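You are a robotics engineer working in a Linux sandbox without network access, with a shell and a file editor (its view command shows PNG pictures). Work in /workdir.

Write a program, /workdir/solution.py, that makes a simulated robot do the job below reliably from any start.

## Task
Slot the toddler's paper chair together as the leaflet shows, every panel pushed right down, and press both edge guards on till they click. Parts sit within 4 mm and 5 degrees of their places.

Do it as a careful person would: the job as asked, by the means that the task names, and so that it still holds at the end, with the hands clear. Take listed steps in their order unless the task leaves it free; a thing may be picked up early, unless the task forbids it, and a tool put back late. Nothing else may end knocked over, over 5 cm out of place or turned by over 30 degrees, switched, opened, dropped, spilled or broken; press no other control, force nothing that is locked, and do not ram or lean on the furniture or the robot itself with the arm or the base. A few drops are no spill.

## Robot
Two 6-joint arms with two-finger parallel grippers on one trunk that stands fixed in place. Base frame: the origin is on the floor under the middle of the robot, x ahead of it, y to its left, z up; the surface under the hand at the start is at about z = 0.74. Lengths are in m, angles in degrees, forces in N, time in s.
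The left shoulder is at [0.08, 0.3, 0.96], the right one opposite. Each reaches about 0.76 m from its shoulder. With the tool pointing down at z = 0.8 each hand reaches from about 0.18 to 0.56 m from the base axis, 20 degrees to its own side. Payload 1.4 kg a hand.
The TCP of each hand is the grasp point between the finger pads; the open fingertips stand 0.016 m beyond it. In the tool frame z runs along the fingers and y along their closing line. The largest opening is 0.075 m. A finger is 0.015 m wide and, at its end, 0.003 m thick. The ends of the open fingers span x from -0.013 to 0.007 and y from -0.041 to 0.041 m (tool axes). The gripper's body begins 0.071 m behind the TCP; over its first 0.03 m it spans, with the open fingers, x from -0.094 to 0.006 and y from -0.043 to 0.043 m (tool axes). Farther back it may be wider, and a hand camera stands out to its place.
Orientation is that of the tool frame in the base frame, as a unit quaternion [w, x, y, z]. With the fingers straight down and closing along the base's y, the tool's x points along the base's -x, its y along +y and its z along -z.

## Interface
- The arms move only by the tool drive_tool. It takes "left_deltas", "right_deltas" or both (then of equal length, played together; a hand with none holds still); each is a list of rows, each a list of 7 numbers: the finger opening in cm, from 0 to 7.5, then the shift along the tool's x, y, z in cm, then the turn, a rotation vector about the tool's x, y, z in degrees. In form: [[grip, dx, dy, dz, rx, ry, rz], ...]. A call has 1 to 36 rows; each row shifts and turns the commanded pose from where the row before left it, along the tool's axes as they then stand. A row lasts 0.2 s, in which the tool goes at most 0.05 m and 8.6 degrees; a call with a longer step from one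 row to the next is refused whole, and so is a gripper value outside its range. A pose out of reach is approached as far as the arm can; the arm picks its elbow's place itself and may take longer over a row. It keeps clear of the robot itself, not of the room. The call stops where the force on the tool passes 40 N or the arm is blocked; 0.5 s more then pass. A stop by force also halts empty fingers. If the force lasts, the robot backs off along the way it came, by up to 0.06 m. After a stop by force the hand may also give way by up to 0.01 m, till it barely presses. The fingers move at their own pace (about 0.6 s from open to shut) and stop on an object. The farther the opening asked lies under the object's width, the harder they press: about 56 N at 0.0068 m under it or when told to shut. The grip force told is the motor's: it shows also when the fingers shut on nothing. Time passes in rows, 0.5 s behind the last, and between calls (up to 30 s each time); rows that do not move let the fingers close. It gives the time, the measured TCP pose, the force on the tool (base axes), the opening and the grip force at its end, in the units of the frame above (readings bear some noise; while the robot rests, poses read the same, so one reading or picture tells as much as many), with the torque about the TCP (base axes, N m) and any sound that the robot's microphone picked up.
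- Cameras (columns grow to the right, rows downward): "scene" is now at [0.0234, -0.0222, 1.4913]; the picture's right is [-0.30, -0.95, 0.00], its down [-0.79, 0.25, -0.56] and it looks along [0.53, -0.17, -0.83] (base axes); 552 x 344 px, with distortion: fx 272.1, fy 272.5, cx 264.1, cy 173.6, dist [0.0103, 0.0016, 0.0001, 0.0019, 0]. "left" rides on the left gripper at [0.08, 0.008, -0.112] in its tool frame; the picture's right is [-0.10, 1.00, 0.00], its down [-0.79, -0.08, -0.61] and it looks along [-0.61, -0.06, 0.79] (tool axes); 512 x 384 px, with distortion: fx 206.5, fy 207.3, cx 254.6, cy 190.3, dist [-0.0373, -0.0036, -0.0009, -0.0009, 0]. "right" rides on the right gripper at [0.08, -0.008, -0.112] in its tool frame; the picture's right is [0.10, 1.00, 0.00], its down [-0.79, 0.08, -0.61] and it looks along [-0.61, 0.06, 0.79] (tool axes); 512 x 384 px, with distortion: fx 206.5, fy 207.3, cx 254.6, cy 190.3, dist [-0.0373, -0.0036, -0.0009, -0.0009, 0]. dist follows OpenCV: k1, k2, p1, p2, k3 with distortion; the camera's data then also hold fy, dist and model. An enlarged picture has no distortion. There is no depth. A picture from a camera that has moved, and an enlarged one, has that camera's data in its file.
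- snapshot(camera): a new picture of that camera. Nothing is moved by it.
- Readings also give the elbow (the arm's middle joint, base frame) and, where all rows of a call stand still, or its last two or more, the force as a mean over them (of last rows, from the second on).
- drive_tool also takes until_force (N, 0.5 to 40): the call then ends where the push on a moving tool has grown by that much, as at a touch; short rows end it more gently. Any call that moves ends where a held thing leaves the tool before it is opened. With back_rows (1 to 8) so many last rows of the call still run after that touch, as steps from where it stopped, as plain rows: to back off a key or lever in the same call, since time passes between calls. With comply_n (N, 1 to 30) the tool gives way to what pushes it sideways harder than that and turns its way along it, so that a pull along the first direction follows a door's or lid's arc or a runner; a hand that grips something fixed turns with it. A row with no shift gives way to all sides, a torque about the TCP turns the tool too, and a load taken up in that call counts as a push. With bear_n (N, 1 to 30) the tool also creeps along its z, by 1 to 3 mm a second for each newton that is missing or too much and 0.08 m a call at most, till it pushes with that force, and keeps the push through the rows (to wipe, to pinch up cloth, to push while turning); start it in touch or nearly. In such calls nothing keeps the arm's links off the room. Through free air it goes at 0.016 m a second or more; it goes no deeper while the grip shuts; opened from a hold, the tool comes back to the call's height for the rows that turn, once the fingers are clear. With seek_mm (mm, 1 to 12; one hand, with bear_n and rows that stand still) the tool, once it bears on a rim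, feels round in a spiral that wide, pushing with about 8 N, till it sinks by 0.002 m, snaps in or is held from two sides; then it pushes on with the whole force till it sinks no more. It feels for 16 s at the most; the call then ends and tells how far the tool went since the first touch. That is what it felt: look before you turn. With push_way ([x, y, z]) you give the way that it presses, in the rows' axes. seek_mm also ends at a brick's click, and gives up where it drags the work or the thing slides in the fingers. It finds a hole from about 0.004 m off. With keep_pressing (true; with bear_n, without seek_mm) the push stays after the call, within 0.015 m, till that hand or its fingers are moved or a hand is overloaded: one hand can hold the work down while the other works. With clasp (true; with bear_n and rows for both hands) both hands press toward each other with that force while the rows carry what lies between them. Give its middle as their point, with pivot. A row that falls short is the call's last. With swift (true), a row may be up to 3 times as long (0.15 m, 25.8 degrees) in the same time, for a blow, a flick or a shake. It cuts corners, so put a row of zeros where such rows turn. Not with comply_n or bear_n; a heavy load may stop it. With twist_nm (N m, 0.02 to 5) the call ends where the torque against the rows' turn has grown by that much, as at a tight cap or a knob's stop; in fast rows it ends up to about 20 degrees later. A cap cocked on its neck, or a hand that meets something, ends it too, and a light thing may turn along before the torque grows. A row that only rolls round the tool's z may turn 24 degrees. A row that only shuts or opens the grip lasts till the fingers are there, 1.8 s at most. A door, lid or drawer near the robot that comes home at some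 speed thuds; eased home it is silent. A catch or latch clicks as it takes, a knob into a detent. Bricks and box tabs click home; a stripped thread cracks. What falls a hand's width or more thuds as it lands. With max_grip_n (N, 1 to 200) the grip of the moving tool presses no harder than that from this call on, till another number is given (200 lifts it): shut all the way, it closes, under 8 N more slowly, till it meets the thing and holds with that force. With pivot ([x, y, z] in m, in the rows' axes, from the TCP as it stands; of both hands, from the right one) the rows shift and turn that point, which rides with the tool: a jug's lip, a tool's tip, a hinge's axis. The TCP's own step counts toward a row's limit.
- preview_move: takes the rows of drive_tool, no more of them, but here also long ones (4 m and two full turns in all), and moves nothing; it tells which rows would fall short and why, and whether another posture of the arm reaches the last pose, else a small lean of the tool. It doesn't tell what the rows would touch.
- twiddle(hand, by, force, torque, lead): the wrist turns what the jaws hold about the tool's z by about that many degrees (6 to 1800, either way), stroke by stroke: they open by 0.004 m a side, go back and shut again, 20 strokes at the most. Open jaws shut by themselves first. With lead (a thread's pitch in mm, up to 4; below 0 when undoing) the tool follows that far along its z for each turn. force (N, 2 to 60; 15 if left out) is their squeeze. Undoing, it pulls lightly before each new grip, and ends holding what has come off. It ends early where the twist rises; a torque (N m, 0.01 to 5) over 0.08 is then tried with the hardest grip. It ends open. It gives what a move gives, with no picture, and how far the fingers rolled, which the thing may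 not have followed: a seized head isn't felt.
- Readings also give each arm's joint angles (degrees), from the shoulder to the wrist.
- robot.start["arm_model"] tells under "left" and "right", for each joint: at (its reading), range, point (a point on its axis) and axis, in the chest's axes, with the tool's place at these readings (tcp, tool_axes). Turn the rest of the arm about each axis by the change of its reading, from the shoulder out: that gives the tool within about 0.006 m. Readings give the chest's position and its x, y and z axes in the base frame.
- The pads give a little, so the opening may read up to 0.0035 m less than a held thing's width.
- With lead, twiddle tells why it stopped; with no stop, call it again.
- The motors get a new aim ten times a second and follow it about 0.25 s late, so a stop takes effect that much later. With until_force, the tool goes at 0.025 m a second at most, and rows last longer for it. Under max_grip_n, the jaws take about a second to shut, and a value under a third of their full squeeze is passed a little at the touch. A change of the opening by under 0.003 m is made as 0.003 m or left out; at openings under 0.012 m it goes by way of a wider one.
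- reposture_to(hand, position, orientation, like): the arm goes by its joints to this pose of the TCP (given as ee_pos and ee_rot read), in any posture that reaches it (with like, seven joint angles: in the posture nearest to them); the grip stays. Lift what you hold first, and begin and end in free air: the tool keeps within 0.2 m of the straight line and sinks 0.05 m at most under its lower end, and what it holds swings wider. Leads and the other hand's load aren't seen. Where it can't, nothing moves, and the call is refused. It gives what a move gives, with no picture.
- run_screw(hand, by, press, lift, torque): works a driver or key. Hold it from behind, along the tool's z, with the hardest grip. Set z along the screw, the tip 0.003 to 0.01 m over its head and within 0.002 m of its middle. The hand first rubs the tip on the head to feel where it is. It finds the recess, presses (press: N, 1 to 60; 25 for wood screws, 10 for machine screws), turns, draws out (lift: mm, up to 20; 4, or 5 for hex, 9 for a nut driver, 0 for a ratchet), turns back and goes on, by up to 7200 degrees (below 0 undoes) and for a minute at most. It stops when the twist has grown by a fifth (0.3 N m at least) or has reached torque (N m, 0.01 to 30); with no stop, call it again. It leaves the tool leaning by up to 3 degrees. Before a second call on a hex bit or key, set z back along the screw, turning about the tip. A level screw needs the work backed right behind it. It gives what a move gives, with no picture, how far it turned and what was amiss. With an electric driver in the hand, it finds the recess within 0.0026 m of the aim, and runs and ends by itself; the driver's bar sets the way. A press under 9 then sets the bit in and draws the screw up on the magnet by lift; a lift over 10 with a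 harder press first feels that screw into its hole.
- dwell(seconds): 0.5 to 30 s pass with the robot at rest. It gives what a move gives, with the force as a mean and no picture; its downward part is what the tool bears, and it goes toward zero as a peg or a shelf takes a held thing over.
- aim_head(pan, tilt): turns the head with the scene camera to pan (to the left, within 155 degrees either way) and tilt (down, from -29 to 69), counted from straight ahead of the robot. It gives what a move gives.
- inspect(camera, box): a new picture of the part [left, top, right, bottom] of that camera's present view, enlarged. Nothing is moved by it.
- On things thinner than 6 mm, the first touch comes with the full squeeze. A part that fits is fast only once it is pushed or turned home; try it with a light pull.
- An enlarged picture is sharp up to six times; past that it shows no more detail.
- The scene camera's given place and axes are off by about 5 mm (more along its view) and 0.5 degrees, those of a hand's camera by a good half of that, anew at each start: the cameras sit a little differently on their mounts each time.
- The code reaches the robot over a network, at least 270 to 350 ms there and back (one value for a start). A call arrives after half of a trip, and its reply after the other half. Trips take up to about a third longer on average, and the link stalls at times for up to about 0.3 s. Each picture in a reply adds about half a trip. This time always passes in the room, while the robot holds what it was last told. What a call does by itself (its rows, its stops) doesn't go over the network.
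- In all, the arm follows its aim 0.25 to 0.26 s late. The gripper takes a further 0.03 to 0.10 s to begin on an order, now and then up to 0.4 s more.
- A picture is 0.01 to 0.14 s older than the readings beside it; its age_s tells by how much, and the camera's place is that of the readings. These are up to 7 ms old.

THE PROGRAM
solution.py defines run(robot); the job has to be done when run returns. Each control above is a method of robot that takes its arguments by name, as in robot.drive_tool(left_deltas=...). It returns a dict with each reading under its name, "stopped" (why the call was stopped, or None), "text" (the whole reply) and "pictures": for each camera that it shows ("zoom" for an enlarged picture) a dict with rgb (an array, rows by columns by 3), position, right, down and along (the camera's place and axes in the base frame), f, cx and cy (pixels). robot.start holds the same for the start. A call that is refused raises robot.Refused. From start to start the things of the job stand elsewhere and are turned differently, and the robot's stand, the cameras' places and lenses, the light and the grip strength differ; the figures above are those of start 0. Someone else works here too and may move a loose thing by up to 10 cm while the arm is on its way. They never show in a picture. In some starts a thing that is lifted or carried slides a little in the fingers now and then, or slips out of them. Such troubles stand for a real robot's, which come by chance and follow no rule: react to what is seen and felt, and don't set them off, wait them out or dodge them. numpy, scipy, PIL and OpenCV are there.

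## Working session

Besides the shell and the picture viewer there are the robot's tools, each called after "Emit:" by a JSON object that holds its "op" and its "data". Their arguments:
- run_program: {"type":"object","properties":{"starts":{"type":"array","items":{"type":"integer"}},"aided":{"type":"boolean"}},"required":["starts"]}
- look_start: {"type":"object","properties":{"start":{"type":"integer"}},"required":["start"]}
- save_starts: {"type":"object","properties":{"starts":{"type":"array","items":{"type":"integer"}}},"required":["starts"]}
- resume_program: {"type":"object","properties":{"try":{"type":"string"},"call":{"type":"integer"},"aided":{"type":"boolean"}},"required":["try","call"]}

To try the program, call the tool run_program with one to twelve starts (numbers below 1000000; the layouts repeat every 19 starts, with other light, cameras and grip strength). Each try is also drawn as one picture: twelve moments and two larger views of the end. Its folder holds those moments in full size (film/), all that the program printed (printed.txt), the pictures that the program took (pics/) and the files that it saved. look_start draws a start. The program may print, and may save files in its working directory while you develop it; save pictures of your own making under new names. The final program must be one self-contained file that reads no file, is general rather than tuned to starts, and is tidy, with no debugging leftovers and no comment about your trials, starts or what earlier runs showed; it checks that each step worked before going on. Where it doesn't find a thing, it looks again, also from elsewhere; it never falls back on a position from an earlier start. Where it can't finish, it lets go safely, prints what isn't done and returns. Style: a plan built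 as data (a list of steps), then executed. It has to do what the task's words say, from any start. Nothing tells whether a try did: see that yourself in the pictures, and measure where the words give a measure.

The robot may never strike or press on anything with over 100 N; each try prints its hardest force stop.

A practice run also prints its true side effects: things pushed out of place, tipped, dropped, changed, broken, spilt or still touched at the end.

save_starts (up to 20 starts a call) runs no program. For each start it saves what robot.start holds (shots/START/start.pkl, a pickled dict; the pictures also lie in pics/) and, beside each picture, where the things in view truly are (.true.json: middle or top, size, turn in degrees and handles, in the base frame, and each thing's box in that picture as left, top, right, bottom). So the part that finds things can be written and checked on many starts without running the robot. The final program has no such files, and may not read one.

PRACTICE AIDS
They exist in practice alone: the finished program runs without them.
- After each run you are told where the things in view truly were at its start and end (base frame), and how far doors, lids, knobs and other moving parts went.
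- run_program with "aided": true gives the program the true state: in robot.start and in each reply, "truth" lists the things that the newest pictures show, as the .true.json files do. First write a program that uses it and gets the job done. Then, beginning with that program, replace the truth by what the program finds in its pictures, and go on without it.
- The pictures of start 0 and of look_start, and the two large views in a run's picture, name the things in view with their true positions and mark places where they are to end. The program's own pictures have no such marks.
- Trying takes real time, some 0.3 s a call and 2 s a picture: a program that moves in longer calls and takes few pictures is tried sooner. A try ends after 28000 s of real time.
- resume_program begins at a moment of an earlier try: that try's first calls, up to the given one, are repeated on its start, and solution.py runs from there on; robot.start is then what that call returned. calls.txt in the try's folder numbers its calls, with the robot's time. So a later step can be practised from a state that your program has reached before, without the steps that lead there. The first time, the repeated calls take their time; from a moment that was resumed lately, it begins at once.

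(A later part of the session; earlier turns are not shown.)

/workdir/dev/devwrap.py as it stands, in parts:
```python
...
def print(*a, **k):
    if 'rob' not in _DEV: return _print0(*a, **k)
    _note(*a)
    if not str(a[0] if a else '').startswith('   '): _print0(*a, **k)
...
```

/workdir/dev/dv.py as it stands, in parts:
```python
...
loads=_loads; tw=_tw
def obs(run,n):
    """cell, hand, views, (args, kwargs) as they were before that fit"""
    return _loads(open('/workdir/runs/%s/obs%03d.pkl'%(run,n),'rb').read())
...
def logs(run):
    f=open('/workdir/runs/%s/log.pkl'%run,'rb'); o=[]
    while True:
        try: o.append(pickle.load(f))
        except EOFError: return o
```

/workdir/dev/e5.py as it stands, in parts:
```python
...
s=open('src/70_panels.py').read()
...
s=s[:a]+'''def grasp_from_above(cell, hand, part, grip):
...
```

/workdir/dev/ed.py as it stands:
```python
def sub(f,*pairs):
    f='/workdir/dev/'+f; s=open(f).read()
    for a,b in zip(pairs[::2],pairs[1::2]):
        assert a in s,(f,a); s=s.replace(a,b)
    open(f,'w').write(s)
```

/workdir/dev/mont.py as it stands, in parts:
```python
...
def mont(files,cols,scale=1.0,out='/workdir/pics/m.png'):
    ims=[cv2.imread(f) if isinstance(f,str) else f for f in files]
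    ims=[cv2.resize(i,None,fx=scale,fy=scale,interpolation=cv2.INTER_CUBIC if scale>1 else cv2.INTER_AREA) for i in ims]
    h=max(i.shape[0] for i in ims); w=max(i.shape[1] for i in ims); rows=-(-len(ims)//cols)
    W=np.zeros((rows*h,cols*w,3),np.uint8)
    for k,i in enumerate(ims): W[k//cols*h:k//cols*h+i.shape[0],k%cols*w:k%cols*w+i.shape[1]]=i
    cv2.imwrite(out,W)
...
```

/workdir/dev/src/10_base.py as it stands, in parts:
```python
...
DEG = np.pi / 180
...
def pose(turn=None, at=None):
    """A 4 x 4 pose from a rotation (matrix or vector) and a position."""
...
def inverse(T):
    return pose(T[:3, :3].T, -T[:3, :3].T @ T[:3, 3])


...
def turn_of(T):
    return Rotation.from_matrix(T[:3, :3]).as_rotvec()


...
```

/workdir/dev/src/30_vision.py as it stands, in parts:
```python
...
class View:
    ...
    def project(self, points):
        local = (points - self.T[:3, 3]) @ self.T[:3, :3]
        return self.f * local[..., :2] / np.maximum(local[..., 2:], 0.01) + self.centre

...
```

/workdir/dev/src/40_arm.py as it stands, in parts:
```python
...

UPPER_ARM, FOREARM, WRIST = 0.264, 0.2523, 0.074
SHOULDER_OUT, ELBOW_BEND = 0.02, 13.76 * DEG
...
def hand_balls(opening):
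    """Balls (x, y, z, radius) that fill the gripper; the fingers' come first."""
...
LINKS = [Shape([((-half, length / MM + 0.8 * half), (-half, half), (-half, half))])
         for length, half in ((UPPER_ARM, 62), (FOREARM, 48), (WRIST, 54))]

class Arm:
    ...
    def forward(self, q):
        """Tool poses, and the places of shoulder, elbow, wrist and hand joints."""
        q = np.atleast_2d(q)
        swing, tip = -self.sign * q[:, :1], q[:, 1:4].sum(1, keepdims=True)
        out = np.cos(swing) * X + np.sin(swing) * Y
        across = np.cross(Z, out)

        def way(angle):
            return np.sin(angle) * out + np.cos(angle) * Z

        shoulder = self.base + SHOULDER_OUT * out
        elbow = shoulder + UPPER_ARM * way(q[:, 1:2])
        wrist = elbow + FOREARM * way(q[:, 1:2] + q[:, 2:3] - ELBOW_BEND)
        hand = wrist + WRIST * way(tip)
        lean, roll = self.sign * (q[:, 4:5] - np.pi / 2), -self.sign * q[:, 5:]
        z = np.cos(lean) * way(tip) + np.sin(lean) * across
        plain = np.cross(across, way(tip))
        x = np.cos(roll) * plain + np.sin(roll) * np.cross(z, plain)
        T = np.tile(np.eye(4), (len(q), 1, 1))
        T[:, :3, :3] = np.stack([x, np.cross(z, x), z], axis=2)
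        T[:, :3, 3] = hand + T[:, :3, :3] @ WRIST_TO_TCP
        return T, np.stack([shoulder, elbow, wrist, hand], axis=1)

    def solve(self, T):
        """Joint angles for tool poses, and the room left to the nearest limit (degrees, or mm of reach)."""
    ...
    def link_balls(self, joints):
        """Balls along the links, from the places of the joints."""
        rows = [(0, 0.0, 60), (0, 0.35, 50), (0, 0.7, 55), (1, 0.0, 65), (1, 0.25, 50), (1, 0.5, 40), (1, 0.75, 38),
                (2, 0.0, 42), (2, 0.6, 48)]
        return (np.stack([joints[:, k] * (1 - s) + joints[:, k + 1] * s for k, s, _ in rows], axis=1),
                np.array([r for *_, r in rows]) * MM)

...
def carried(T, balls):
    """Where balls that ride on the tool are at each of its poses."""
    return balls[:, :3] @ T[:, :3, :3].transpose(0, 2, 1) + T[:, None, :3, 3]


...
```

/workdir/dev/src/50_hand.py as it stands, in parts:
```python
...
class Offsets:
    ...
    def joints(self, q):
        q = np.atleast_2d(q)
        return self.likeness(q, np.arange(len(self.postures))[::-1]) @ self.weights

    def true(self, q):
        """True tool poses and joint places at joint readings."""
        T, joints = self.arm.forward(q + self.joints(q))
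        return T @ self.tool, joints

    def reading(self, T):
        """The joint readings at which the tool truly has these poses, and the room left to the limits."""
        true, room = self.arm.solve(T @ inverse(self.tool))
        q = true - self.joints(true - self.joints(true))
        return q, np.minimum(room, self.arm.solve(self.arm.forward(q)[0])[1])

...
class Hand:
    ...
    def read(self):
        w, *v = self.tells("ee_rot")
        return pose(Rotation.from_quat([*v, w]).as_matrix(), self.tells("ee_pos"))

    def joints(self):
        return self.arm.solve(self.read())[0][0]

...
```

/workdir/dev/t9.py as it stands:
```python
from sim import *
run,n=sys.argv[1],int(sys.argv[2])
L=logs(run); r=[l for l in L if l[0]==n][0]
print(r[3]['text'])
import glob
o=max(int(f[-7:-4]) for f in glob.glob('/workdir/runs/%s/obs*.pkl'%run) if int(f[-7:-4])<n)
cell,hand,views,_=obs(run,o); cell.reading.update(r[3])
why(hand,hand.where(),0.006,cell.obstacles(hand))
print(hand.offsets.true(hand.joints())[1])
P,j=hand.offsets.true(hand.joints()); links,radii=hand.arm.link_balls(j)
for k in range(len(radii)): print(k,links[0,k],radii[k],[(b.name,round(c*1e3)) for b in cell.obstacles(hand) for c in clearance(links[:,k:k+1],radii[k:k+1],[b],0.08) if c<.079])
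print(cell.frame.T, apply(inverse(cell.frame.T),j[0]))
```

```bash
cd /workdir/dev; cat > /tmp/a.py <<'E'
import sys; sys.path.insert(0,'/workdir/dev')
from dv import *
ims=[]
for side in ('left','right'):
  pass
for run,n in (('011_start25',29),('011_start25',35)):
    cell,hand,views,_=obs(run,n); v=views[-1]
    im=cv2.resize(np.clip(v.rgb[...,::-1]*1.5,0,255).astype('u1'),None,fx=1.6,fy=1.6)
    P,j=hand.offsets.true(hand.joints()); links,radii=hand.arm.link_balls(j); b=hand_balls(.006); b=b[b[:,3]>.03]
    for c,r in list(zip(links[0],radii))+list(zip(carried(P,b)[0],b[:,3])):
        p=v.project(c)*1.6; d=(c-v.T[:3,3])@v.T[:3,2]
        cv2.circle(im,tuple(p.astype(int).tolist()),int(r*v.f/d*1.6),(0,255,0),1)
    ims.append(im)
mont(ims,2)
E
python3 /tmp/a.py; cat mont.py
```

```text
import sys,cv2,numpy as np
def mont(files,cols,scale=1.0,out='/workdir/pics/m.png'):
    ims=[cv2.imread(f) if isinstance(f,str) else f for f in files]
    ims=[cv2.resize(i,None,fx=scale,fy=scale,interpolation=cv2.INTER_CUBIC if scale>1 else cv2.INTER_AREA) for i in ims]
    h=max(i.shape[0] for i in ims); w=max(i.shape[1] for i in ims); rows=-(-len(ims)//cols)
    W=np.zeros((rows*h,cols*w,3),np.uint8)
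    for k,i in enumerate(ims): W[k//cols*h:k//cols*h+i.shape[0],k%cols*w:k%cols*w+i.shape[1]]=i
    cv2.imwrite(out,W)
if __name__=='__main__': mont(sys.argv[3:],int(sys.argv[1]),float(sys.argv[2]))
```

View /workdir/pics/m.png

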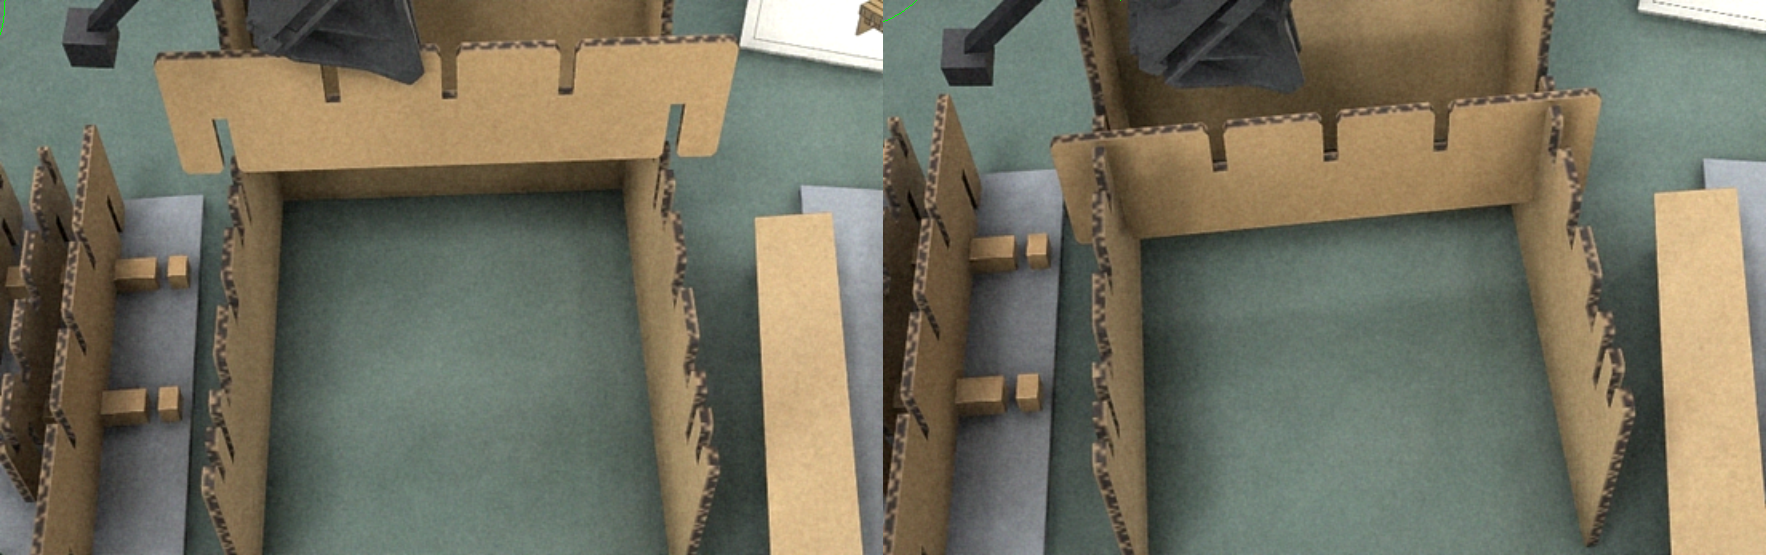

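View /workdir/runs/011_start25/film.png

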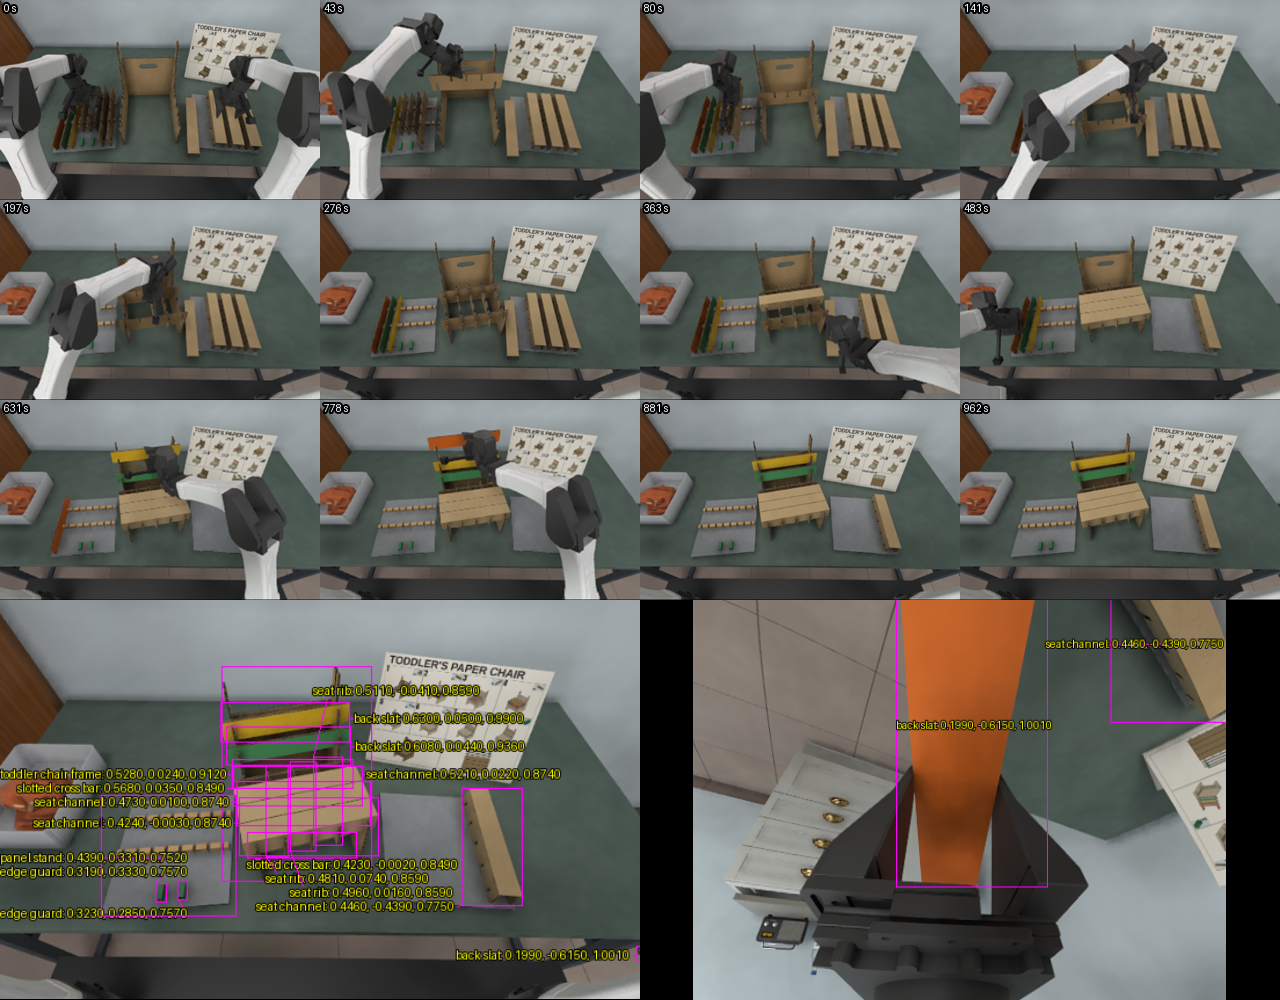

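```bash
cd /workdir/dev; cat > /tmp/a.py <<'E'
import sys; sys.path.insert(0,'/workdir/dev')
from dv import *
run='011_start25'; L=logs(run); ims=[]
cell=loads(open('/workdir/runs/%s/ck_1.pkl'%run,'rb').read()); v=cell.wide
for f,side in (('01_43s',0),('03_141s',0),('04_197s',0),('09_778s',1)):
    t=int(f[3:-1]); r=min((l for l in L if 'clock' in l[3]),key=lambda l:abs(l[3]['clock']-t)); cell.reading.update(r[3]); print(t,r[3]['clock'],r[1])
    im=cv2.imread('/workdir/runs/%s/film/%s.png'%(run,f)); print(im.shape); s=3
    k=im.shape[1]/552; im=cv2.resize(np.clip(im*1.6,0,255).astype('u1'),None,fx=s/k,fy=s/k,interpolation=cv2.INTER_CUBIC)
    hand=cell.hands[side]
    P,j=hand.offsets.true(hand.joints()); links,radii=hand.arm.link_balls(j); b=hand_balls(.006); b=b[b[:,3]>.03]
    for c,r in list(zip(links[0],radii))[5:]+list(zip(carried(P,b)[0],b[:,3])):
        p=v.project(c)*s; d=(c-v.T[:3,3])@v.T[:3,2]
        cv2.circle(im,tuple(p.astype(int).tolist()),int(r*v.f/d*s),(0,255,0),1)
    p=(v.project(j[0,3])*s).astype(int).clip(250); ims.append(im[p[1]-250:p[1]+250,p[0]-250:p[0]+250])
mont(ims,4)
E
python3 /tmp/a.py
```

```text
43 43.1 drive_tool
(400, 640, 3)
141 140.8 drive_tool
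(400, 640, 3)
197 196.5 drive_tool
(400, 640, 3)
778 778.4 drive_tool
(400, 640, 3)
```

View /workdir/pics/m.png

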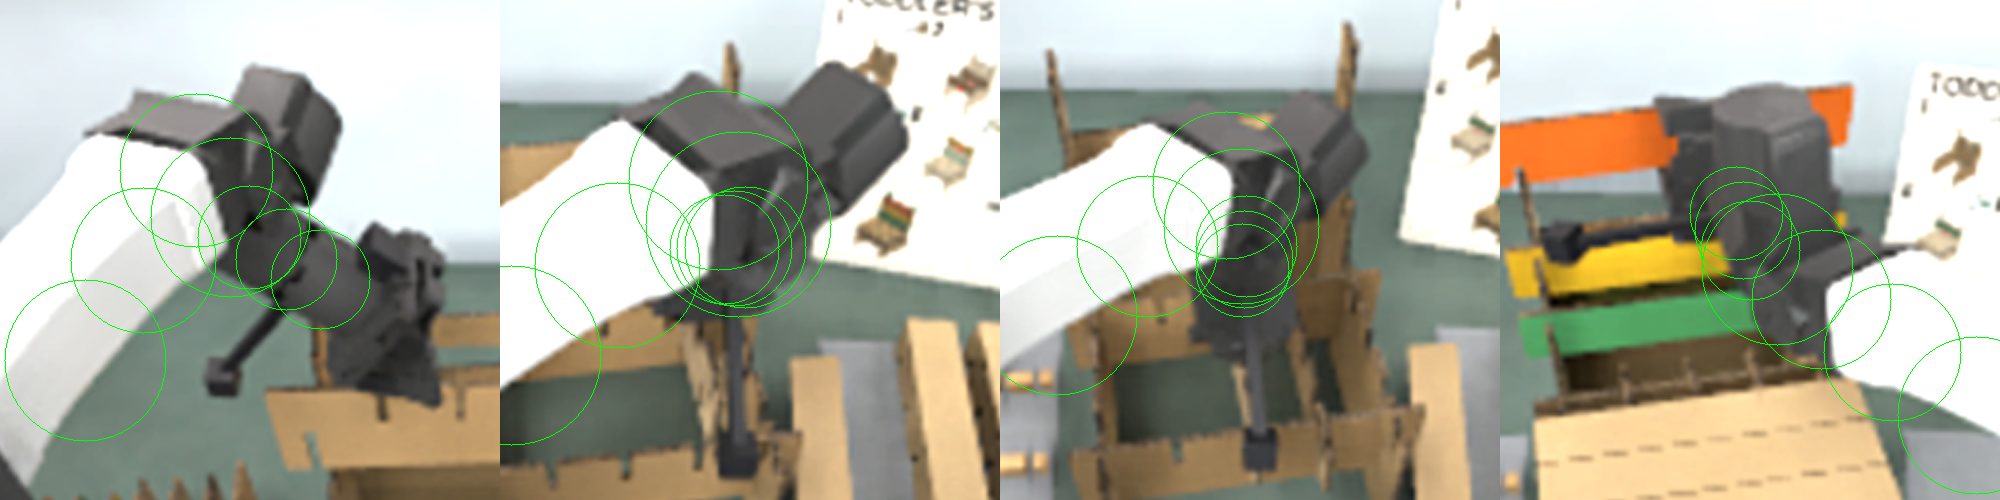

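```bash
cd /workdir/dev; python3 - <<'E'
from ed import sub
sub('src/40_arm.py',
'UPPER_ARM, FOREARM, WRIST = 0.264, 0.2523, 0.074','UPPER_ARM, FOREARM, WRIST, WRIST_MOTOR = 0.264, 0.2523, 0.074, 0.075',
'((UPPER_ARM, 62), (FOREARM, 48), (WRIST, 54))]','((UPPER_ARM, 62), (FOREARM, 48), (WRIST, 54), (WRIST_MOTOR, 38))]',
'"""Tool poses, and the places of shoulder, elbow, wrist and hand joints."""','"""Tool poses, and the places of shoulder, elbow, wrist, hand joint and that joint\'s motor."""',
'np.stack([shoulder, elbow, wrist, hand], axis=1)','np.stack([shoulder, elbow, wrist, hand, hand - WRIST_MOTOR * plain], axis=1)',
'(2, 0.0, 42), (2, 0.6, 48)]','(2, 0.0, 44), (2, 0.6, 48), (3, 0.55, 38), (3, 1.0, 40)]')
E
python3 /tmp/a.py;  python3 t9.py 011_start25 31 | tail -13
```

```text
43 43.1 drive_tool
(400, 640, 3)
141 140.8 drive_tool
(400, 640, 3)
197 196.5 drive_tool
(400, 640, 3)
778 778.4 drive_tool
(400, 640, 3)
6 [0.416 0.18  1.112] 0.038 []
7 [0.474 0.16  1.096] 0.044 [('frame', 67)]
8 [0.494 0.154 1.057] 0.048 [('frame', 35)]
9 [0.542 0.138 1.05 ] 0.038 [('frame', 5)]
10 [0.57  0.128 1.066] 0.04 [('frame', -18)]
[[ 0.999 -0.049 -0.004  0.477]
 [ 0.049  0.999  0.005  0.021]
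 [ 0.003 -0.005  1.     0.741]
 [ 0.     0.     0.     1.   ]] [[-0.384  0.29   0.222]
 [-0.222  0.226  0.42 ]
 [ 0.005  0.137  0.355]
 [ 0.038  0.125  0.29 ]
 [ 0.099  0.101  0.325]]
```

View /workdir/pics/m.png

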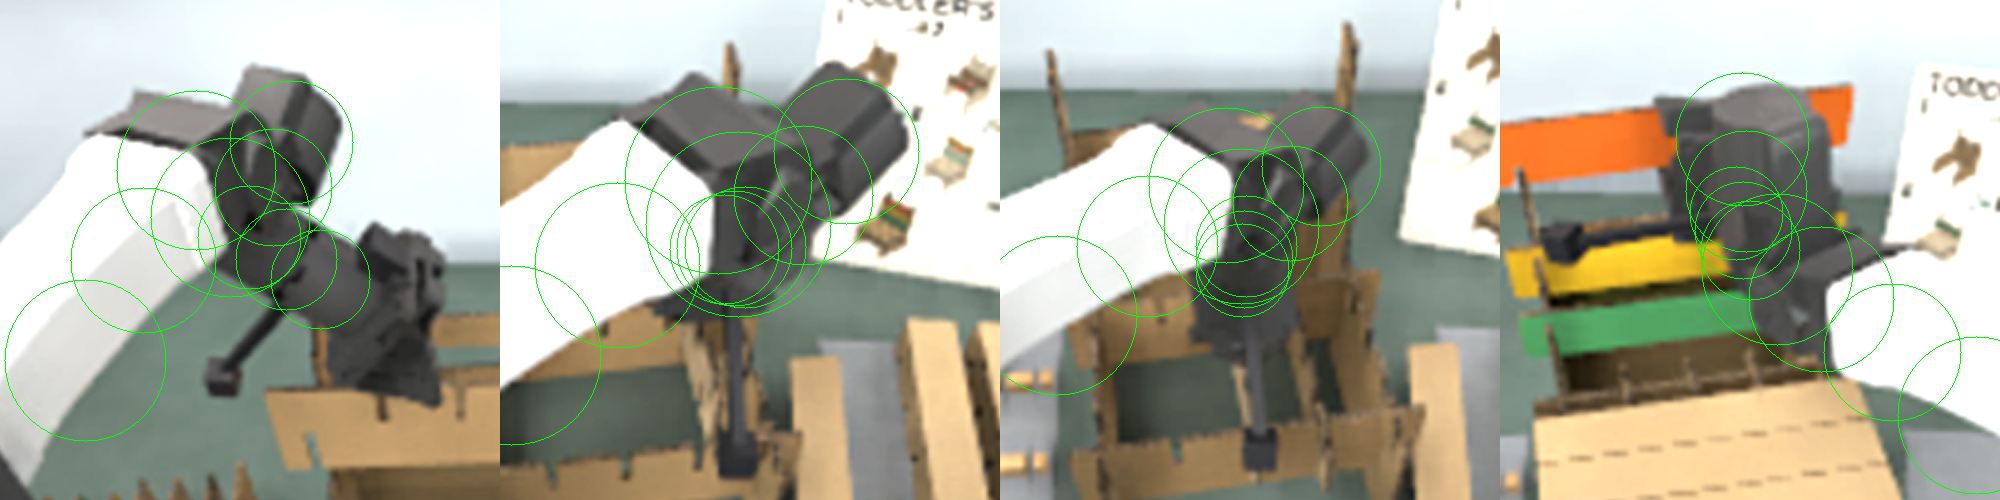

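```bash
cd /workdir/runs; sed -n '/#### 2 front/,/#### 6/p' 011_start25/notes.txt | grep -v '^call' | cut -c1-170; echo; grep -h lowered 0{09,10}*/notes.txt 011_start27/notes.txt| cut -c1-100
```

```text
   #### 2 front bar
   grip 12 -16 20
obs 38 l hand 0.5 -1.9 -5.3 0.3 -0.1 -0.3 | hold  | all 0.64/941 0.79/842 part 0.76/75 0.76/134 | fr 0.2 0.0 -
obs 42 l hand 0.3 -0.9 -0.7 -0.0 0.1 -0.0 | hold  | all 0.67/833 0.78/772 part 0.77/77 0.86/124 | fr 0.1 -0.0 
obs 50 l hand 0.3 0.9 0.8 -0.2 -0.1 -0.1 | hold -0.7 0.2 0.0 -0.0 -0.5 -0.1 | all 0.66/944 0.79/667 part 0.60/45 0.82/84 | fr 0.0 -0.0 
obs 53 l hand 3.8 2.3 -0.1 -0.7 0.6 0.1 | hold -0.4 0.0 0.1 -0.3 0.4 -0.3 | all 0.76/541 0.86/333 part 0.53/30 0.90/142 | fr -0.8 0.1 
obs 60 l hand 0.2 -0.1 -0.4 -0.0 -0.0 0.1 | hold 0.3 -0.4 0.3 -0.0 0.0 0.1 | all 0.76/464 0.84/331 part 0.42/31 0.95/148 | fr 0.1 0.0 -
   lowered True [ 2.2  2.8 44.   0.6 -0.4  1.1] [0.3, 0.1, -0.7]
obs 64 l hand 1.8 1.5 0.7 -0.1 0.0 -0.1 | hold 0.3 -0.4 -0.2 -0.1 0.4 0.1 | all 0.73/362 0.83/322 part 0.52/29 0.96/124 | fr 0.4 -2.2 
   lowered True [ 4.1  4.6  0.1  1.  -0.2  1.3] [-0.6, 0.1, -0.7]
== checkpoint 2 call 71 clock 115.5 08:03:22
   #### 3 right rib
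   grip 12 -25 40
obs 74 l hand 0.7 -2.2 -2.7 0.2 -0.1 -0.3 | hold  | all 0.72/628 0.79/505 part 0.63/59 0.90/83 | fr 4.5 -3.5 
obs 78 l hand -0.6 -0.5 -0.3 -0.0 -0.1 -0.1 | hold  | all 0.69/613 0.77/518 part 0.57/75 0.85/89 | fr 0.1 0.0 -
obs 84 l hand 1.3 1.3 0.2 -0.2 0.1 -0.2 | hold -0.1 -0.1 0.3 0.1 0.1 0.0 | all 0.71/558 0.77/386 part 0.47/55 0.78/49 | fr -0.1 0.1 
obs 87 l hand -2.8 1.8 2.6 -1.1 -0.4 0.6 | hold 0.2 0.1 0.0 0.1 0.0 -0.0 | all 0.77/598 0.90/255 part 0.63/59 0.94/33 | fr -0.5 0.0 
obs 94 l hand 0.5 -0.3 -0.3 -0.1 0.0 0.2 | hold 0.1 -0.1 -0.0 0.0 -0.0 -0.0 | all 0.76/592 0.88/226 part 0.62/61 0.95/22 | fr -0.1 0.1 
   lowered False [ 9.5 -7.2  1.2 -0.7 -2.7  1. ] [-2.4, 0.2, 8.7]
== checkpoint 3 call 99 clock 159.5 08:06:42
   #### 4 middle rib
   grip 12 -25 25
obs 102 l hand 0.6 -0.8 0.1 0.0 0.0 -0.1 | hold  | all 0.77/636 0.79/647 part 0.72/54 0.85/136 | fr 8.3 -4.4 
obs 106 l hand -0.4 -1.3 0.1 0.0 0.1 0.1 | hold  | all 0.74/640 0.80/604 part 0.62/93 0.90/116 | fr 0.0 -0.0 
obs 113 l hand 0.6 0.4 0.6 0.0 0.0 0.0 | hold -0.2 0.2 -0.4 -0.1 0.3 -0.2 | all 0.79/594 0.78/458 part 0.67/60 0.89/92 | fr -0.5 0.0 
obs 116 l hand 1.4 -1.6 -2.2 0.1 -0.3 0.1 | hold -0.1 -0.3 0.0 0.0 0.1 -0.0 | all 0.67/903 0.81/519 part 0.67/60 0.75/16 | fr 1.1 -0.2 
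obs 121 l hand -1.0 1.1 0.3 -0.0 -0.0 -0.2 | hold -0.2 -0.3 -0.0 -0.0 0.1 -0.0 | all 0.65/834 0.78/536 part 0.62/61 0.65/17 | fr -0.1 -0.1
   lowered True [ 0.  -2.6 33.7 -0.6 -0.9  0.3] [-0.4, -0.1, -0.4]
obs 127 l hand -0.0 0.2 0.4 -0.1 -0.1 -0.1 | hold -0.1 0.0 0.0 0.0 0.1 0.0 | all 0.64/625 0.77/435 part 0.67/61 0.80/15 | fr 1.7 -0.3 
   lowered False [ 4.  -4.2 -2.2 -1.5 -2.5  0.6] [-0.8, 1.1, 9.1]
== checkpoint 4 call 135 clock 211.8 08:10:58
   #### 5 left rib
   grip 12 -25 20
obs 138 l hand 0.5 -0.9 -0.3 0.0 0.1 -0.0 | hold  | all 0.78/574 0.80/443 part 0.72/72 0.90/133 | fr 1.9 -0.9 
obs 142 l hand 0.2 -0.5 0.0 0.1 0.0 -0.0 | hold  | all 0.78/569 0.83/423 part 0.67/88 0.92/128 | fr 1.6 -0.6 
obs 150 l hand 0.4 0.7 0.7 0.0 -0.0 -0.0 | hold -0.8 0.0 -0.4 -0.0 0.2 -0.3 | all 0.82/565 0.81/270 part 0.57/60 0.90/105 | fr -0.7 -0.0
obs 153 l hand 2.3 -0.7 -0.7 0.1 -0.0 -0.0 | hold -0.2 -0.2 -0.0 -0.0 0.1 0.0 | all 0.68/1024 0.75/888 part 0.68/59 0.43/7 | fr 0.5 0.0 -
obs 159 l hand -0.8 0.4 0.2 0.1 -0.1 -0.2 | hold -0.0 -0.2 -0.0 -0.0 0.0 0.0 | all 0.67/954 0.74/878 part 0.64/59 0.44/9 | fr 0.0 -0.0 
   lowered True [ 1.9 -0.3 34.7 -1.1 -1.8  0.6] [-1.1, -0.2, -0.5]
obs 165 l hand -1.3 1.1 1.0 -0.1 0.1 -0.2 | hold 0.2 0.1 0.0 0.0 -0.1 0.0 | all 0.64/779 0.72/761 part 0.62/58 0.60/5 | fr 0.1 -0.6 
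   lowered True [ 2.2 -1.5 -1.1 -1.  -2.2  0.8] [-0.7, 0.6, 2.2]
== checkpoint 5 call 173 clock 265.5 08:15:26
   #### 6 channel

   lowered True [ 1.5  0.2 -0.   0.1 -0.4  0. ] [-2.2, 0.9, 0.2]
   lowered True [ 1.6 -1.5  0.5  0.4 -0.4 -0.2] [-1.1, 0.1, 0.3]
   lowered True [-1.2 -3.1  2.7 -0.9 -0.4 -0.3] [0.2, 1.4, -0.3]
   lowered True [-2.7 -1.1 -0.4 -0.6 -0.1 -0.3] [-0.5, 0.1, 0.0]
   lowered True [-2.  -1.2  0.2 -0.8 -0.2 -0.2] [-0.5, -0.1, -0.1]
   lowered False [ 0.   0.1 19.7  0.  -0.2  0. ] [0.9, 0.4, 0.6]
   lowered False [ 0.5  0.6 18.5  0.2 -0.4 -0.1] [1.3, 0.7, 0.3]
   lowered False [ 0.1  0.8 17.5 -0.  -0.2  0.1] [1.0, 0.0, 1.0]
   lowered False [ 0.1  1.1 17.7 -0.1 -0.4  0.1] [1.3, 0.7, 1.5]
   lowered False [-0.3 -0.4 23.1 -0.3  0.1  0.1] [-0.9, -1.0, 0.3]
   lowered False [-0.9  0.4 23.9 -0.1  0.2  0.1] [-0.8, -0.4, 0.6]
   lowered False [ 4.2 -0.5 23.9 -0.2  0.1 -0.1] [0.0, 0.0, 0.7]
   lowered False [-3.6  0.6 27.1 -0.1  0.9 -0.4] [-1.9, -2.0, -0.8]
   lowered False [ 7.1  0.8 28.1  0.4  0.7 -0.2] [-0.1, 0.5, 1.3]
   lowered False [-7.6  0.7 26.6  0.1  0.7 -0.2] [0.5, -0.3, 2.2]
```

```bash
cd /workdir/dev; cat > t10.py <<'E'
from dv import *
import matplotlib
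E
cat > t10.py <<'E'
from dv import *
ims=[]
for run in sys.argv[1:]:
  L=logs(run); cell=loads(open('/workdir/runs/%s/ck_begin.pkl'%run,'rb').read())
  for h,hand in enumerate(cell.hands):
    D=[]; prev=None
    for n,name,k,r,cmd in L:
        rows=k.get(hand.side+'_deltas')
        if name!='drive_tool' or not rows or not cmd: continue
        cell.reading.update(r); q=hand.joints(); a=hand.arm.solve(cmd[h])[0][0]
        T=cmd[h]
        for row in rows[::-1][:3]: T=T@inverse(pose(np.array(row[4:])*DEG,np.array(row[1:4])/100))
        b=hand.arm.solve(T)[0][0]
        if not r['stopped'] and 'out of reach' not in r['text']: D.append(np.r_[(a-b)/DEG,(a-q)/DEG,r[hand.side+'_gripper_force']>10])
    D=np.array(D)
    if len(D)<20: continue
    s=''
    for j in range(6):
        p,m=D[D[:,j]>1,6+j],D[D[:,j]<-1,6+j]
        s+=' | %.2f±%.2f %.2f±%.2f'%(np.median(p),np.median(abs(p-np.median(p)))*1.5,np.median(m),np.median(abs(m-np.median(m)))*1.5)
    print(run,hand.side[0],len(D),s)
E
python3 t10.py 011_start25 011_start27 010_start8 010_start11 010_start14 009_start3 009_start12
```

```text
011_start25 l 141  | -0.79±1.14 -0.71±0.86 | 1.42±1.10 2.04±2.01 | -2.71±3.93 -3.83±2.77 | 5.38±2.61 4.04±3.91 | -1.99±1.01 -1.02±1.94 | -2.17±0.75 -2.45±0.60
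011_start25 r 265  | 0.01±0.42 0.02±0.63 | 0.24±0.90 -0.38±0.42 | -0.50±0.78 -1.59±0.67 | 1.73±0.71 1.24±1.06 | -0.23±0.23 -0.41±0.46 | 0.09±0.28 -0.10±0.19
011_start27 l 99  | -0.01±0.33 -0.12±0.39 | 0.41±0.78 -0.11±0.63 | -0.62±0.79 -1.75±0.81 | 1.72±0.71 1.21±0.94 | 0.31±0.38 0.22±0.49 | 0.29±0.21 -0.38±0.28
011_start27 r 111  | 0.18±0.28 -0.04±0.12 | 0.63±0.28 -0.03±0.16 | 0.26±0.47 -0.19±0.39 | -0.39±0.72 -0.92±0.53 | 0.26±0.16 0.13±0.31 | -0.28±0.36 -0.59±0.15
010_start8 l 77  | 0.19±0.09 0.05±0.13 | 0.29±0.27 -0.36±0.30 | 0.20±0.30 -0.15±0.52 | -0.02±0.35 -0.25±0.28 | 0.19±0.17 -0.18±0.16 | -0.08±0.15 -0.26±0.24
010_start14 l 22  | -0.11±0.04 -0.14±0.17 | 0.27±0.23 -0.39±0.51 | -0.09±0.38 -0.28±0.75 | 0.33±0.41 -0.03±0.34 | nan±nan -0.32±0.08 | 0.09±0.51 -0.26±0.21
010_start14 r 43  | 0.21±0.06 -0.08±0.31 | 0.37±0.15 -0.32±0.17 | 0.04±0.23 -0.38±0.25 | 0.10±0.20 -0.03±0.35 | 0.44±0.10 -0.01±0.30 | -0.06±0.15 -0.13±0.13
numpy/_core/fromnumeric.py:3860: RuntimeWarning: Mean of empty slice.
  return _methods._mean(a, axis=axis, dtype=dtype,
numpy/_core/_methods.py:144: RuntimeWarning: invalid value encountered in scalar divide
  ret = ret.dtype.type(ret / rcount)
```

```bash
cd /workdir/dev; cat > t11.py <<'E'
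from dv import *
run,h,a,b=sys.argv[1],int(sys.argv[2]),int(sys.argv[3]),int(sys.argv[4])
L=logs(run); cell=loads(open('/workdir/runs/%s/ck_begin.pkl'%run,'rb').read()); hand=cell.hands[h]
for n,name,k,r,cmd in L:
    rows=k.get(hand.side+'_deltas')
    if name!='drive_tool' or not rows or not cmd or not a<=n<=b: continue
    cell.reading.update(r); R=hand.read(); C=cmd[h]
    print(n,len(rows),'d',((R-C)[:3,3]*1e3).round(1),'rot',(turn_of(R@inverse(C))/DEG).round(1),'q',((hand.joints()-hand.arm.solve(C)[0][0])/DEG).round(1),[x for x in k if 'delt' not in x],'STOP' if r['stopped'] else '')
E
python3 t11.py 011_start25 0 0 137
```

```text
1 13 d [-0.2  1.5 -1.1] rot [-0.2  0.2 -0.2] q [-0.1  0.5 -0.4  0.1 -0.  -0.3] [] 
10 11 d [-0.3  1.6  2.3] rot [-0.3 -0.3  0. ] q [-0.4 -0.4  0.   0.  -0.4 -0.4] [] 
13 10 d [-0.2  1.6 -0.7] rot [-0.1 -0.   0.1] q [-0.3 -0.1  0.3 -0.3 -0.2 -0. ] [] 
16 2 d [-1.1  0.3  0.1] rot [ 0.2 -0.3  0.1] q [ 0.2 -0.3  0.4 -0.3  0.4 -0.1] [] 
19 3 d [ 0.  -0.9 -0.2] rot [ 0.1 -0.5  0.2] q [ 0.4  0.2  0.3 -0.8  0.6  0.2] ['until_force'] 
20 1 d [-0.5 -0.6 -0.6] rot [ 0.2 -0.1  0. ] q [ 0.2  0.1  0.1 -0.2  0.3  0.1] ['max_grip_n'] 
21 4 d [-1.5  1.  -2.5] rot [ 0.2  0.6 -0.1] q [-0.1  0.2  0.1  0.4 -0.2 -0.1] [] 
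24 29 d [-3.5 -0.7  0.8] rot [ 0.3 -0.2 -0.1] q [ 0.3 -1.1  1.5 -0.6  0.4  0.1] [] 
27 2 d [-0.3  0.5  0.7] rot [0.2 0.1 0.3] q [ 0.  -0.1  0.   0.1  0.2  0.3] [] 
30 1 d [-0.5 -0.5 -0.3] rot [0.4 0.2 0.3] q [ 0.2 -0.  -0.1  0.   0.5  0.5] [] 
31 7 d [10.1 -0.5 34.1] rot [ 0.4 -2.8  2.4] q [ 0.2 -3.4 -1.7  0.7  2.2  2.6] ['until_force'] STOP
32 1 d [10.  -0.2 -0. ] rot [ 0.4 -2.7  2.6] q [ 0.2 -1.2  2.6 -5.9  2.3  2.9] [] 
33 3 d [ 6.5  0.6 -5.3] rot [-0.  -2.4  1.5] q [ 0.1 -1.1  3.7 -5.8  1.4  1.3] [] 
36 15 d [ 4.9 -5.1 -1.1] rot [-0.  -2.8  1.5] q [ 1.  -1.   2.  -3.7  1.3  2.2] [] 
39 2 d [ 5.8 -2.8 -1.3] rot [-0.2 -3.   1.9] q [ 0.5 -0.9  2.1 -4.   1.1  2.1] [] 
40 1 d [ 5.1 -2.5 -4.2] rot [ 0.  -2.7  1.7] q [ 0.5 -0.7  2.4 -4.3  1.1  2. ] [] 
43 1 d [ 4.8 -3.4 -6. ] rot [ 0.1 -2.7  1.8] q [ 0.7 -0.5  2.6 -4.6  1.3  2.2] [] 
44 3 d [ 7.  -2.5 -1.7] rot [ 0.  -3.   1.9] q [ 0.6 -0.4  1.7 -4.1  1.4  2.1] ['until_force'] 
45 1 d [ 5.5 -4.2 -4.1] rot [-0.3 -2.9  2. ] q [ 0.6 -0.4  2.2 -4.5  1.   2.5] [] 
46 1 d [ 5.7 -4.  -5.1] rot [-0.4 -3.   2.2] q [ 0.6 -0.4  2.4 -4.8  1.   2.6] [] 
47 1 d [ 5.5 -4.1 -5. ] rot [-0.2 -3.   1.7] q [ 0.7 -0.4  2.4 -4.8  1.   2.2] ['max_grip_n'] 
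48 4 d [-0.9 -2.3 -6.2] rot [-0.4 -2.6  1.8] q [ 0.5 -2.   4.4 -4.8  0.9  2.2] [] 
51 25 d [ 5.6 -4.7 -7.3] rot [-0.1 -2.7  2.2] q [ 0.8 -1.2  3.8 -5.3  2.4  2.5] [] 
54 2 d [ 6.5 -4.4 -6.8] rot [ 0.3 -2.7  1.7] q [ 0.8 -0.5  2.5 -4.4  2.6  1.9] [] 
55 1 d [  5.9  -3.2 -11.5] rot [ 0.2 -2.6  2.1] q [ 0.6 -1.2  4.5 -5.9  2.4  2.2] [] 
56 1 d [ 6.3 -3.8 -8. ] rot [-0.1 -2.7  2.2] q [ 0.6 -1.3  4.  -5.5  2.3  2.4] [] 
57 1 d [ 6.6 -4.5 -6.2] rot [-0.  -2.9  1.9] q [ 0.7 -1.1  3.3 -5.1  2.4  2.2] [] 
58 1 d [ 7.  -4.6 -7.3] rot [ 0.  -2.8  1.8] q [ 0.7 -0.9  3.1 -5.   2.3  2. ] [] 
61 7 d [ 1.7 -2.3 68.8] rot [-0.4 -0.5  1. ] q [  0.2  -3.6 -10.6  13.2   0.4   1.2] ['until_force'] STOP
62 1 d [ 6.2 -2.8 -3.4] rot [ 0.1 -2.   1.6] q [ 0.4 -0.   1.  -2.8  1.8  1.5] [] 
65 1 d [ 6.2 -3.  -0.6] rot [ 0.  -2.2  1.8] q [ 0.4 -0.3  0.8 -2.7  2.   1.8] [] 
66 1 d [ 6.5 -6.1  0.1] rot [-0.1 -2.7  1.8] q [ 0.8 -0.3  0.7 -3.1  2.2  2.2] [] 
67 1 d [ 7.2 -7.  -0.2] rot [-0.3 -2.7  1.8] q [ 0.8 -0.2  0.6 -3.3  2.1  2.3] [] 
68 1 d [ 7.1 -7.1 -1.2] rot [-0.1 -2.5  2. ] q [ 0.8 -0.   0.5 -3.2  2.1  2.4] [] 
69 4 d [ 4.1 -3.7 25. ] rot [-0.1 -1.   1.3] q [ 0.3 -1.3 -3.8  4.   1.   1.4] ['until_force'] STOP
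70 1 d [ 7.4 -6.1  1.4] rot [ 0.  -2.1  1.7] q [ 0.6  0.3 -0.6 -1.8  2.   1.9] [] 
71 3 d [ 9.6 -5.3 -3.6] rot [-0.1 -2.3  1.9] q [ 0.4  0.7  0.1 -2.9  2.   1.7] [] 
72 15 d [ 0.8 -5.1  5.5] rot [ 0.1 -2.9  1.9] q [ 1.5 -1.6  2.1 -3.   2.6  2.4] [] 
75 2 d [ 3.7 -3.9  5.1] rot [-0.4 -3.1  2. ] q [ 1.  -1.   1.7 -3.5  1.9  2.4] [] 
76 1 d [ 2.6 -3.8  3.8] rot [-0.2 -2.9  2. ] q [ 1.  -1.2  2.1 -3.7  1.9  2.4] [] 
79 2 d [ 4.  -4.4  4.7] rot [-0.2 -2.7  1.8] q [ 1.2 -0.6  1.3 -3.1  2.   2.2] ['until_force'] 
80 1 d [ 3.7 -5.2  2.8] rot [-0.1 -2.8  1.9] q [ 1.3 -0.5  1.7 -3.8  2.   2.4] [] 
81 1 d [ 4.2 -4.8  3. ] rot [-0.1 -2.9  2. ] q [ 1.3 -0.5  1.7 -3.9  2.2  2.5] ['max_grip_n'] 
82 4 d [-0.7 -2.3  0.6] rot [-0.1 -2.2  1.5] q [ 0.8 -1.3  2.4 -3.1  1.6  1.7] [] 
85 21 d [6.4 2.  4.1] rot [-0.3 -3.   2.2] q [ 0.1 -1.1  2.  -2.3  2.9  1.4] [] 
88 2 d [ 7.7 -2.3 -1.7] rot [ 0.2 -2.5  1.8] q [ 0.3  1.  -0.3 -1.5  2.7  1.3] [] 
89 1 d [ 8.7 -1.3 -1.2] rot [ 0.4 -2.3  2.1] q [ 0.2  1.3 -1.2 -0.7  2.8  1.4] [] 
90 1 d [ 9.2 -2.2 -0.6] rot [ 0.2 -2.6  2. ] q [ 0.2  1.1 -0.9 -1.2  2.9  1.3] [] 
91 1 d [ 8.4 -2.9  1.6] rot [ 0.1 -2.5  1.9] q [ 0.3  1.2 -1.6 -0.5  2.7  1.4] [] 
92 1 d [ 8.8 -3.5  2.9] rot [ 0.  -2.4  1.8] q [ 0.3  1.4 -2.2 -0.1  2.6  1.3] [] 
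95 1 d [ 7.7 -4.  -1.4] rot [ 0.4 -2.4  1.6] q [ 0.5  1.5 -1.4 -0.8  2.8  1.2] [] 
96 1 d [ 7.4 -3.6 -1.9] rot [ 0.2 -2.4  1.9] q [ 0.5  1.2 -0.8 -1.2  2.8  1.4] [] 
97 6 d [ 9.5 -6.1 24.9] rot [-0.3 -2.8  1. ] q [ 0.3 -0.2 -4.4  2.7  2.3  0.4] ['until_force'] 
98 1 d [11.  -5.   6.6] rot [-0.  -2.3  1.4] q [ 0.1  1.5 -3.3  0.7  2.2  0.8] [] 
99 3 d [ 9.7 -4.7  0.6] rot [-0.2 -2.4  1.6] q [ 0.2  1.6 -2.  -0.8  2.3  1. ] [] 
100 10 d [ 0.6 -4.   5.6] rot [ 0.2 -2.9  1.9] q [ 0.9 -2.4  2.7 -3.2  1.4  2.4] [] 
103 1 d [ 1.3 -4.2  4.2] rot [ 0.3 -2.8  2.3] q [ 1.  -2.   2.7 -3.3  1.7  2.9] [] 
104 1 d [ 1.4 -4.2  3.4] rot [-0.1 -2.8  2. ] q [ 0.7 -2.1  2.8 -3.6  0.9  2.5] [] 
107 2 d [ 3.3 -4.2  5.7] rot [-0.  -2.6  1.7] q [ 0.8 -1.7  1.8 -2.7  1.1  2.3] ['until_force'] 
108 1 d [ 2.3 -4.3  3.7] rot [-0.2 -2.8  1.9] q [ 0.7 -1.8  2.6 -3.6  0.7  2.5] [] 
109 1 d [ 3.8 -4.9  3.5] rot [-0.2 -2.8  2.1] q [ 0.8 -1.5  2.2 -3.4  0.9  2.8] [] 
110 1 d [ 4.3 -4.7  3.4] rot [-0.3 -2.9  1.8] q [ 0.7 -1.5  2.2 -3.6  0.6  2.4] ['max_grip_n'] 
111 4 d [-1.1 -1.9  0.8] rot [-0.2 -2.2  1.9] q [ 0.4 -2.   3.  -3.1  0.8  2.1] [] 
114 18 d [ 7.2 -4.2  4.1] rot [-0.1 -2.8  2. ] q [ 0.6  0.4 -1.1 -0.8  2.4  2. ] [] 
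117 2 d [ 6.7 -3.1  4.1] rot [ 0. -3.  2.] q [ 0.6 -0.2 -0.1 -1.4  2.6  2. ] [] 
118 1 d [ 6.3 -3.7  1.3] rot [-0.1 -2.7  1.8] q [ 0.5 -0.4  0.7 -2.1  2.2  1.9] [] 
119 1 d [ 6.  -3.6  2.3] rot [-0.1 -2.6  1.9] q [ 0.5 -0.2  0.2 -1.6  2.2  1.9] [] 
122 1 d [ 6.1 -2.5  2.5] rot [-0.2 -2.7  1.9] q [ 0.4 -0.6  0.9 -2.   2.2  1.9] [] 
123 1 d [ 6.  -2.9  3.5] rot [-0.2 -2.8  1.9] q [ 0.5 -0.6  0.7 -1.9  2.2  1.9] [] 
124 6 d [-0.  -2.5 57.8] rot [-0.5 -0.9  0.3] q [ 0.3 -2.2 -9.3 10.7  0.3  0.5] ['until_force'] STOP
125 1 d [ 2.7 -4.  -6.4] rot [-0.3 -2.2  1.4] q [ 0.7 -0.6  2.9 -3.6  1.7  1.7] [] 
128 1 d [ 2.2 -4.4 -2. ] rot [-0.5 -2.5  1.3] q [ 0.8 -1.2  3.  -3.6  1.8  1.6] [] 
129 1 d [ 4.  -5.7  1. ] rot [-1.  -3.2  1.6] q [ 0.8 -1.7  3.2 -4.1  1.8  2. ] [] 
130 1 d [ 4.7 -6.6  0.4] rot [-1.1 -3.6  1.6] q [ 0.8 -1.8  3.5 -4.6  2.   2. ] [] 
131 1 d [ 5.  -5.3  1.2] rot [-1.1 -3.4  1.7] q [ 0.6 -1.8  3.3 -4.3  1.8  2. ] [] 
132 1 d [ 4.9 -4.4  2.2] rot [-1.1 -3.3  1.8] q [ 0.5 -1.9  3.1 -4.   1.7  2. ] [] 
133 4 d [ 3.5 -3.3 21.5] rot [-1.  -2.7  0.6] q [ 0.4 -2.4 -0.3  0.1  1.2  0.7] ['until_force'] 
134 1 d [ 2.8 -2.4 22.9] rot [-1.2 -2.5  0.7] q [ 0.3 -2.7 -0.2  0.4  1.   0.8] [] 
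135 4 d [ 4.4 -7.2 -4.2] rot [-0.5 -2.9  1.2] q [ 0.9 -0.4  2.3 -3.9  2.1  1.6] [] 
136 11 d [ 2.5 -6.7 -2.5] rot [-0.7 -3.4  1.8] q [ 0.7 -1.9  4.1 -5.5 -0.1  2.7] [] 
```

```bash
cd /workdir; ls -t pics | head -40; ls runs/002_start1/pics | head -20
```

```text
m.png
m0.png
m2.png
m1.png
000_left.json
000_left.png
000_right.json
000_right.png
000_scene.json
000_scene.png
```

```bash
cd /workdir; ls runs/003_start8/pics runs/004_start8/pics | grep png | tr '\n' ' '; cat dev/rect.py | head -20; cd dev; python3 mont.py 6 0.55 $(ls ../runs/003_start8/pics/*zoom.png | head -24)
```

```text
000_left.png 000_right.png 000_scene.png 003_scene.png 004_zoom.png 005_zoom.png 006_zoom.png 007_zoom.png 008_zoom.png 009_zoom.png 000_left.png 000_right.png 000_scene.png 006_right.png 007_zoom.png 009_right.png 010_zoom.png 016_scene.png 017_zoom.png 018_zoom.png 019_zoom.png 020_zoom.png import sys; sys.path.insert(0,'/workdir/dev')
from lib0 import *
from mont import mont
def rect(p,O,U,V,ur,vr,s=3.0,grid=True):
    u=np.arange(ur[0],ur[1],1/s); v=np.arange(vr[1],vr[0],-1/s)
    X=O+(u[None,:,None]*U+v[:,None,None]*V)/1000-p['position']
    x=X@p['right'];y=X@p['down'];z=X@p['along']
    im=cv2.remap(p['rgb'][...,::-1].copy(),(p['f']*x/z+p['cx']).astype('f'),(p['f']*y/z+p['cy']).astype('f'),cv2.INTER_CUBIC)
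    if grid:
        for a in range(-400,400,20):
            i=int((a-ur[0])*s); j=int((vr[1]-a)*s)
            if 0<=i<im.shape[1]: im[:,i]=im[:,i]*0.7+np.array([255,255,0])*0.3; cv2.putText(im,str(a),(i,10),0,0.35,(0,255,255))
            if 0<=j<im.shape[0]: im[j]=im[j]*0.7+np.array([255,255,0])*0.3; cv2.putText(im,str(a),(0,j),0,0.35,(0,255,255))
    return im
if __name__=='__main__':
    a=np.radians(4); U=np.array([np.cos(a),np.sin(a),0]); N=np.array([-U[1],U[0],0]); O=np.array([0.421,0.05,0.74])-0.123*N
    ims=[]
    for n,ur,vr in(('s1z',(-165,0),(0,180)),('s2z',(-60,105),(0,180)),('s3z',(20,185),(100,350)),('s4z',(20,185),(100,360))):
        p=pickle.load(open(f'/workdir/runs/007_start8/{n}.pkl','rb'))
        ims.append(rect(p,O,U,np.array([0,0,1.]),ur,vr,2.8))
```

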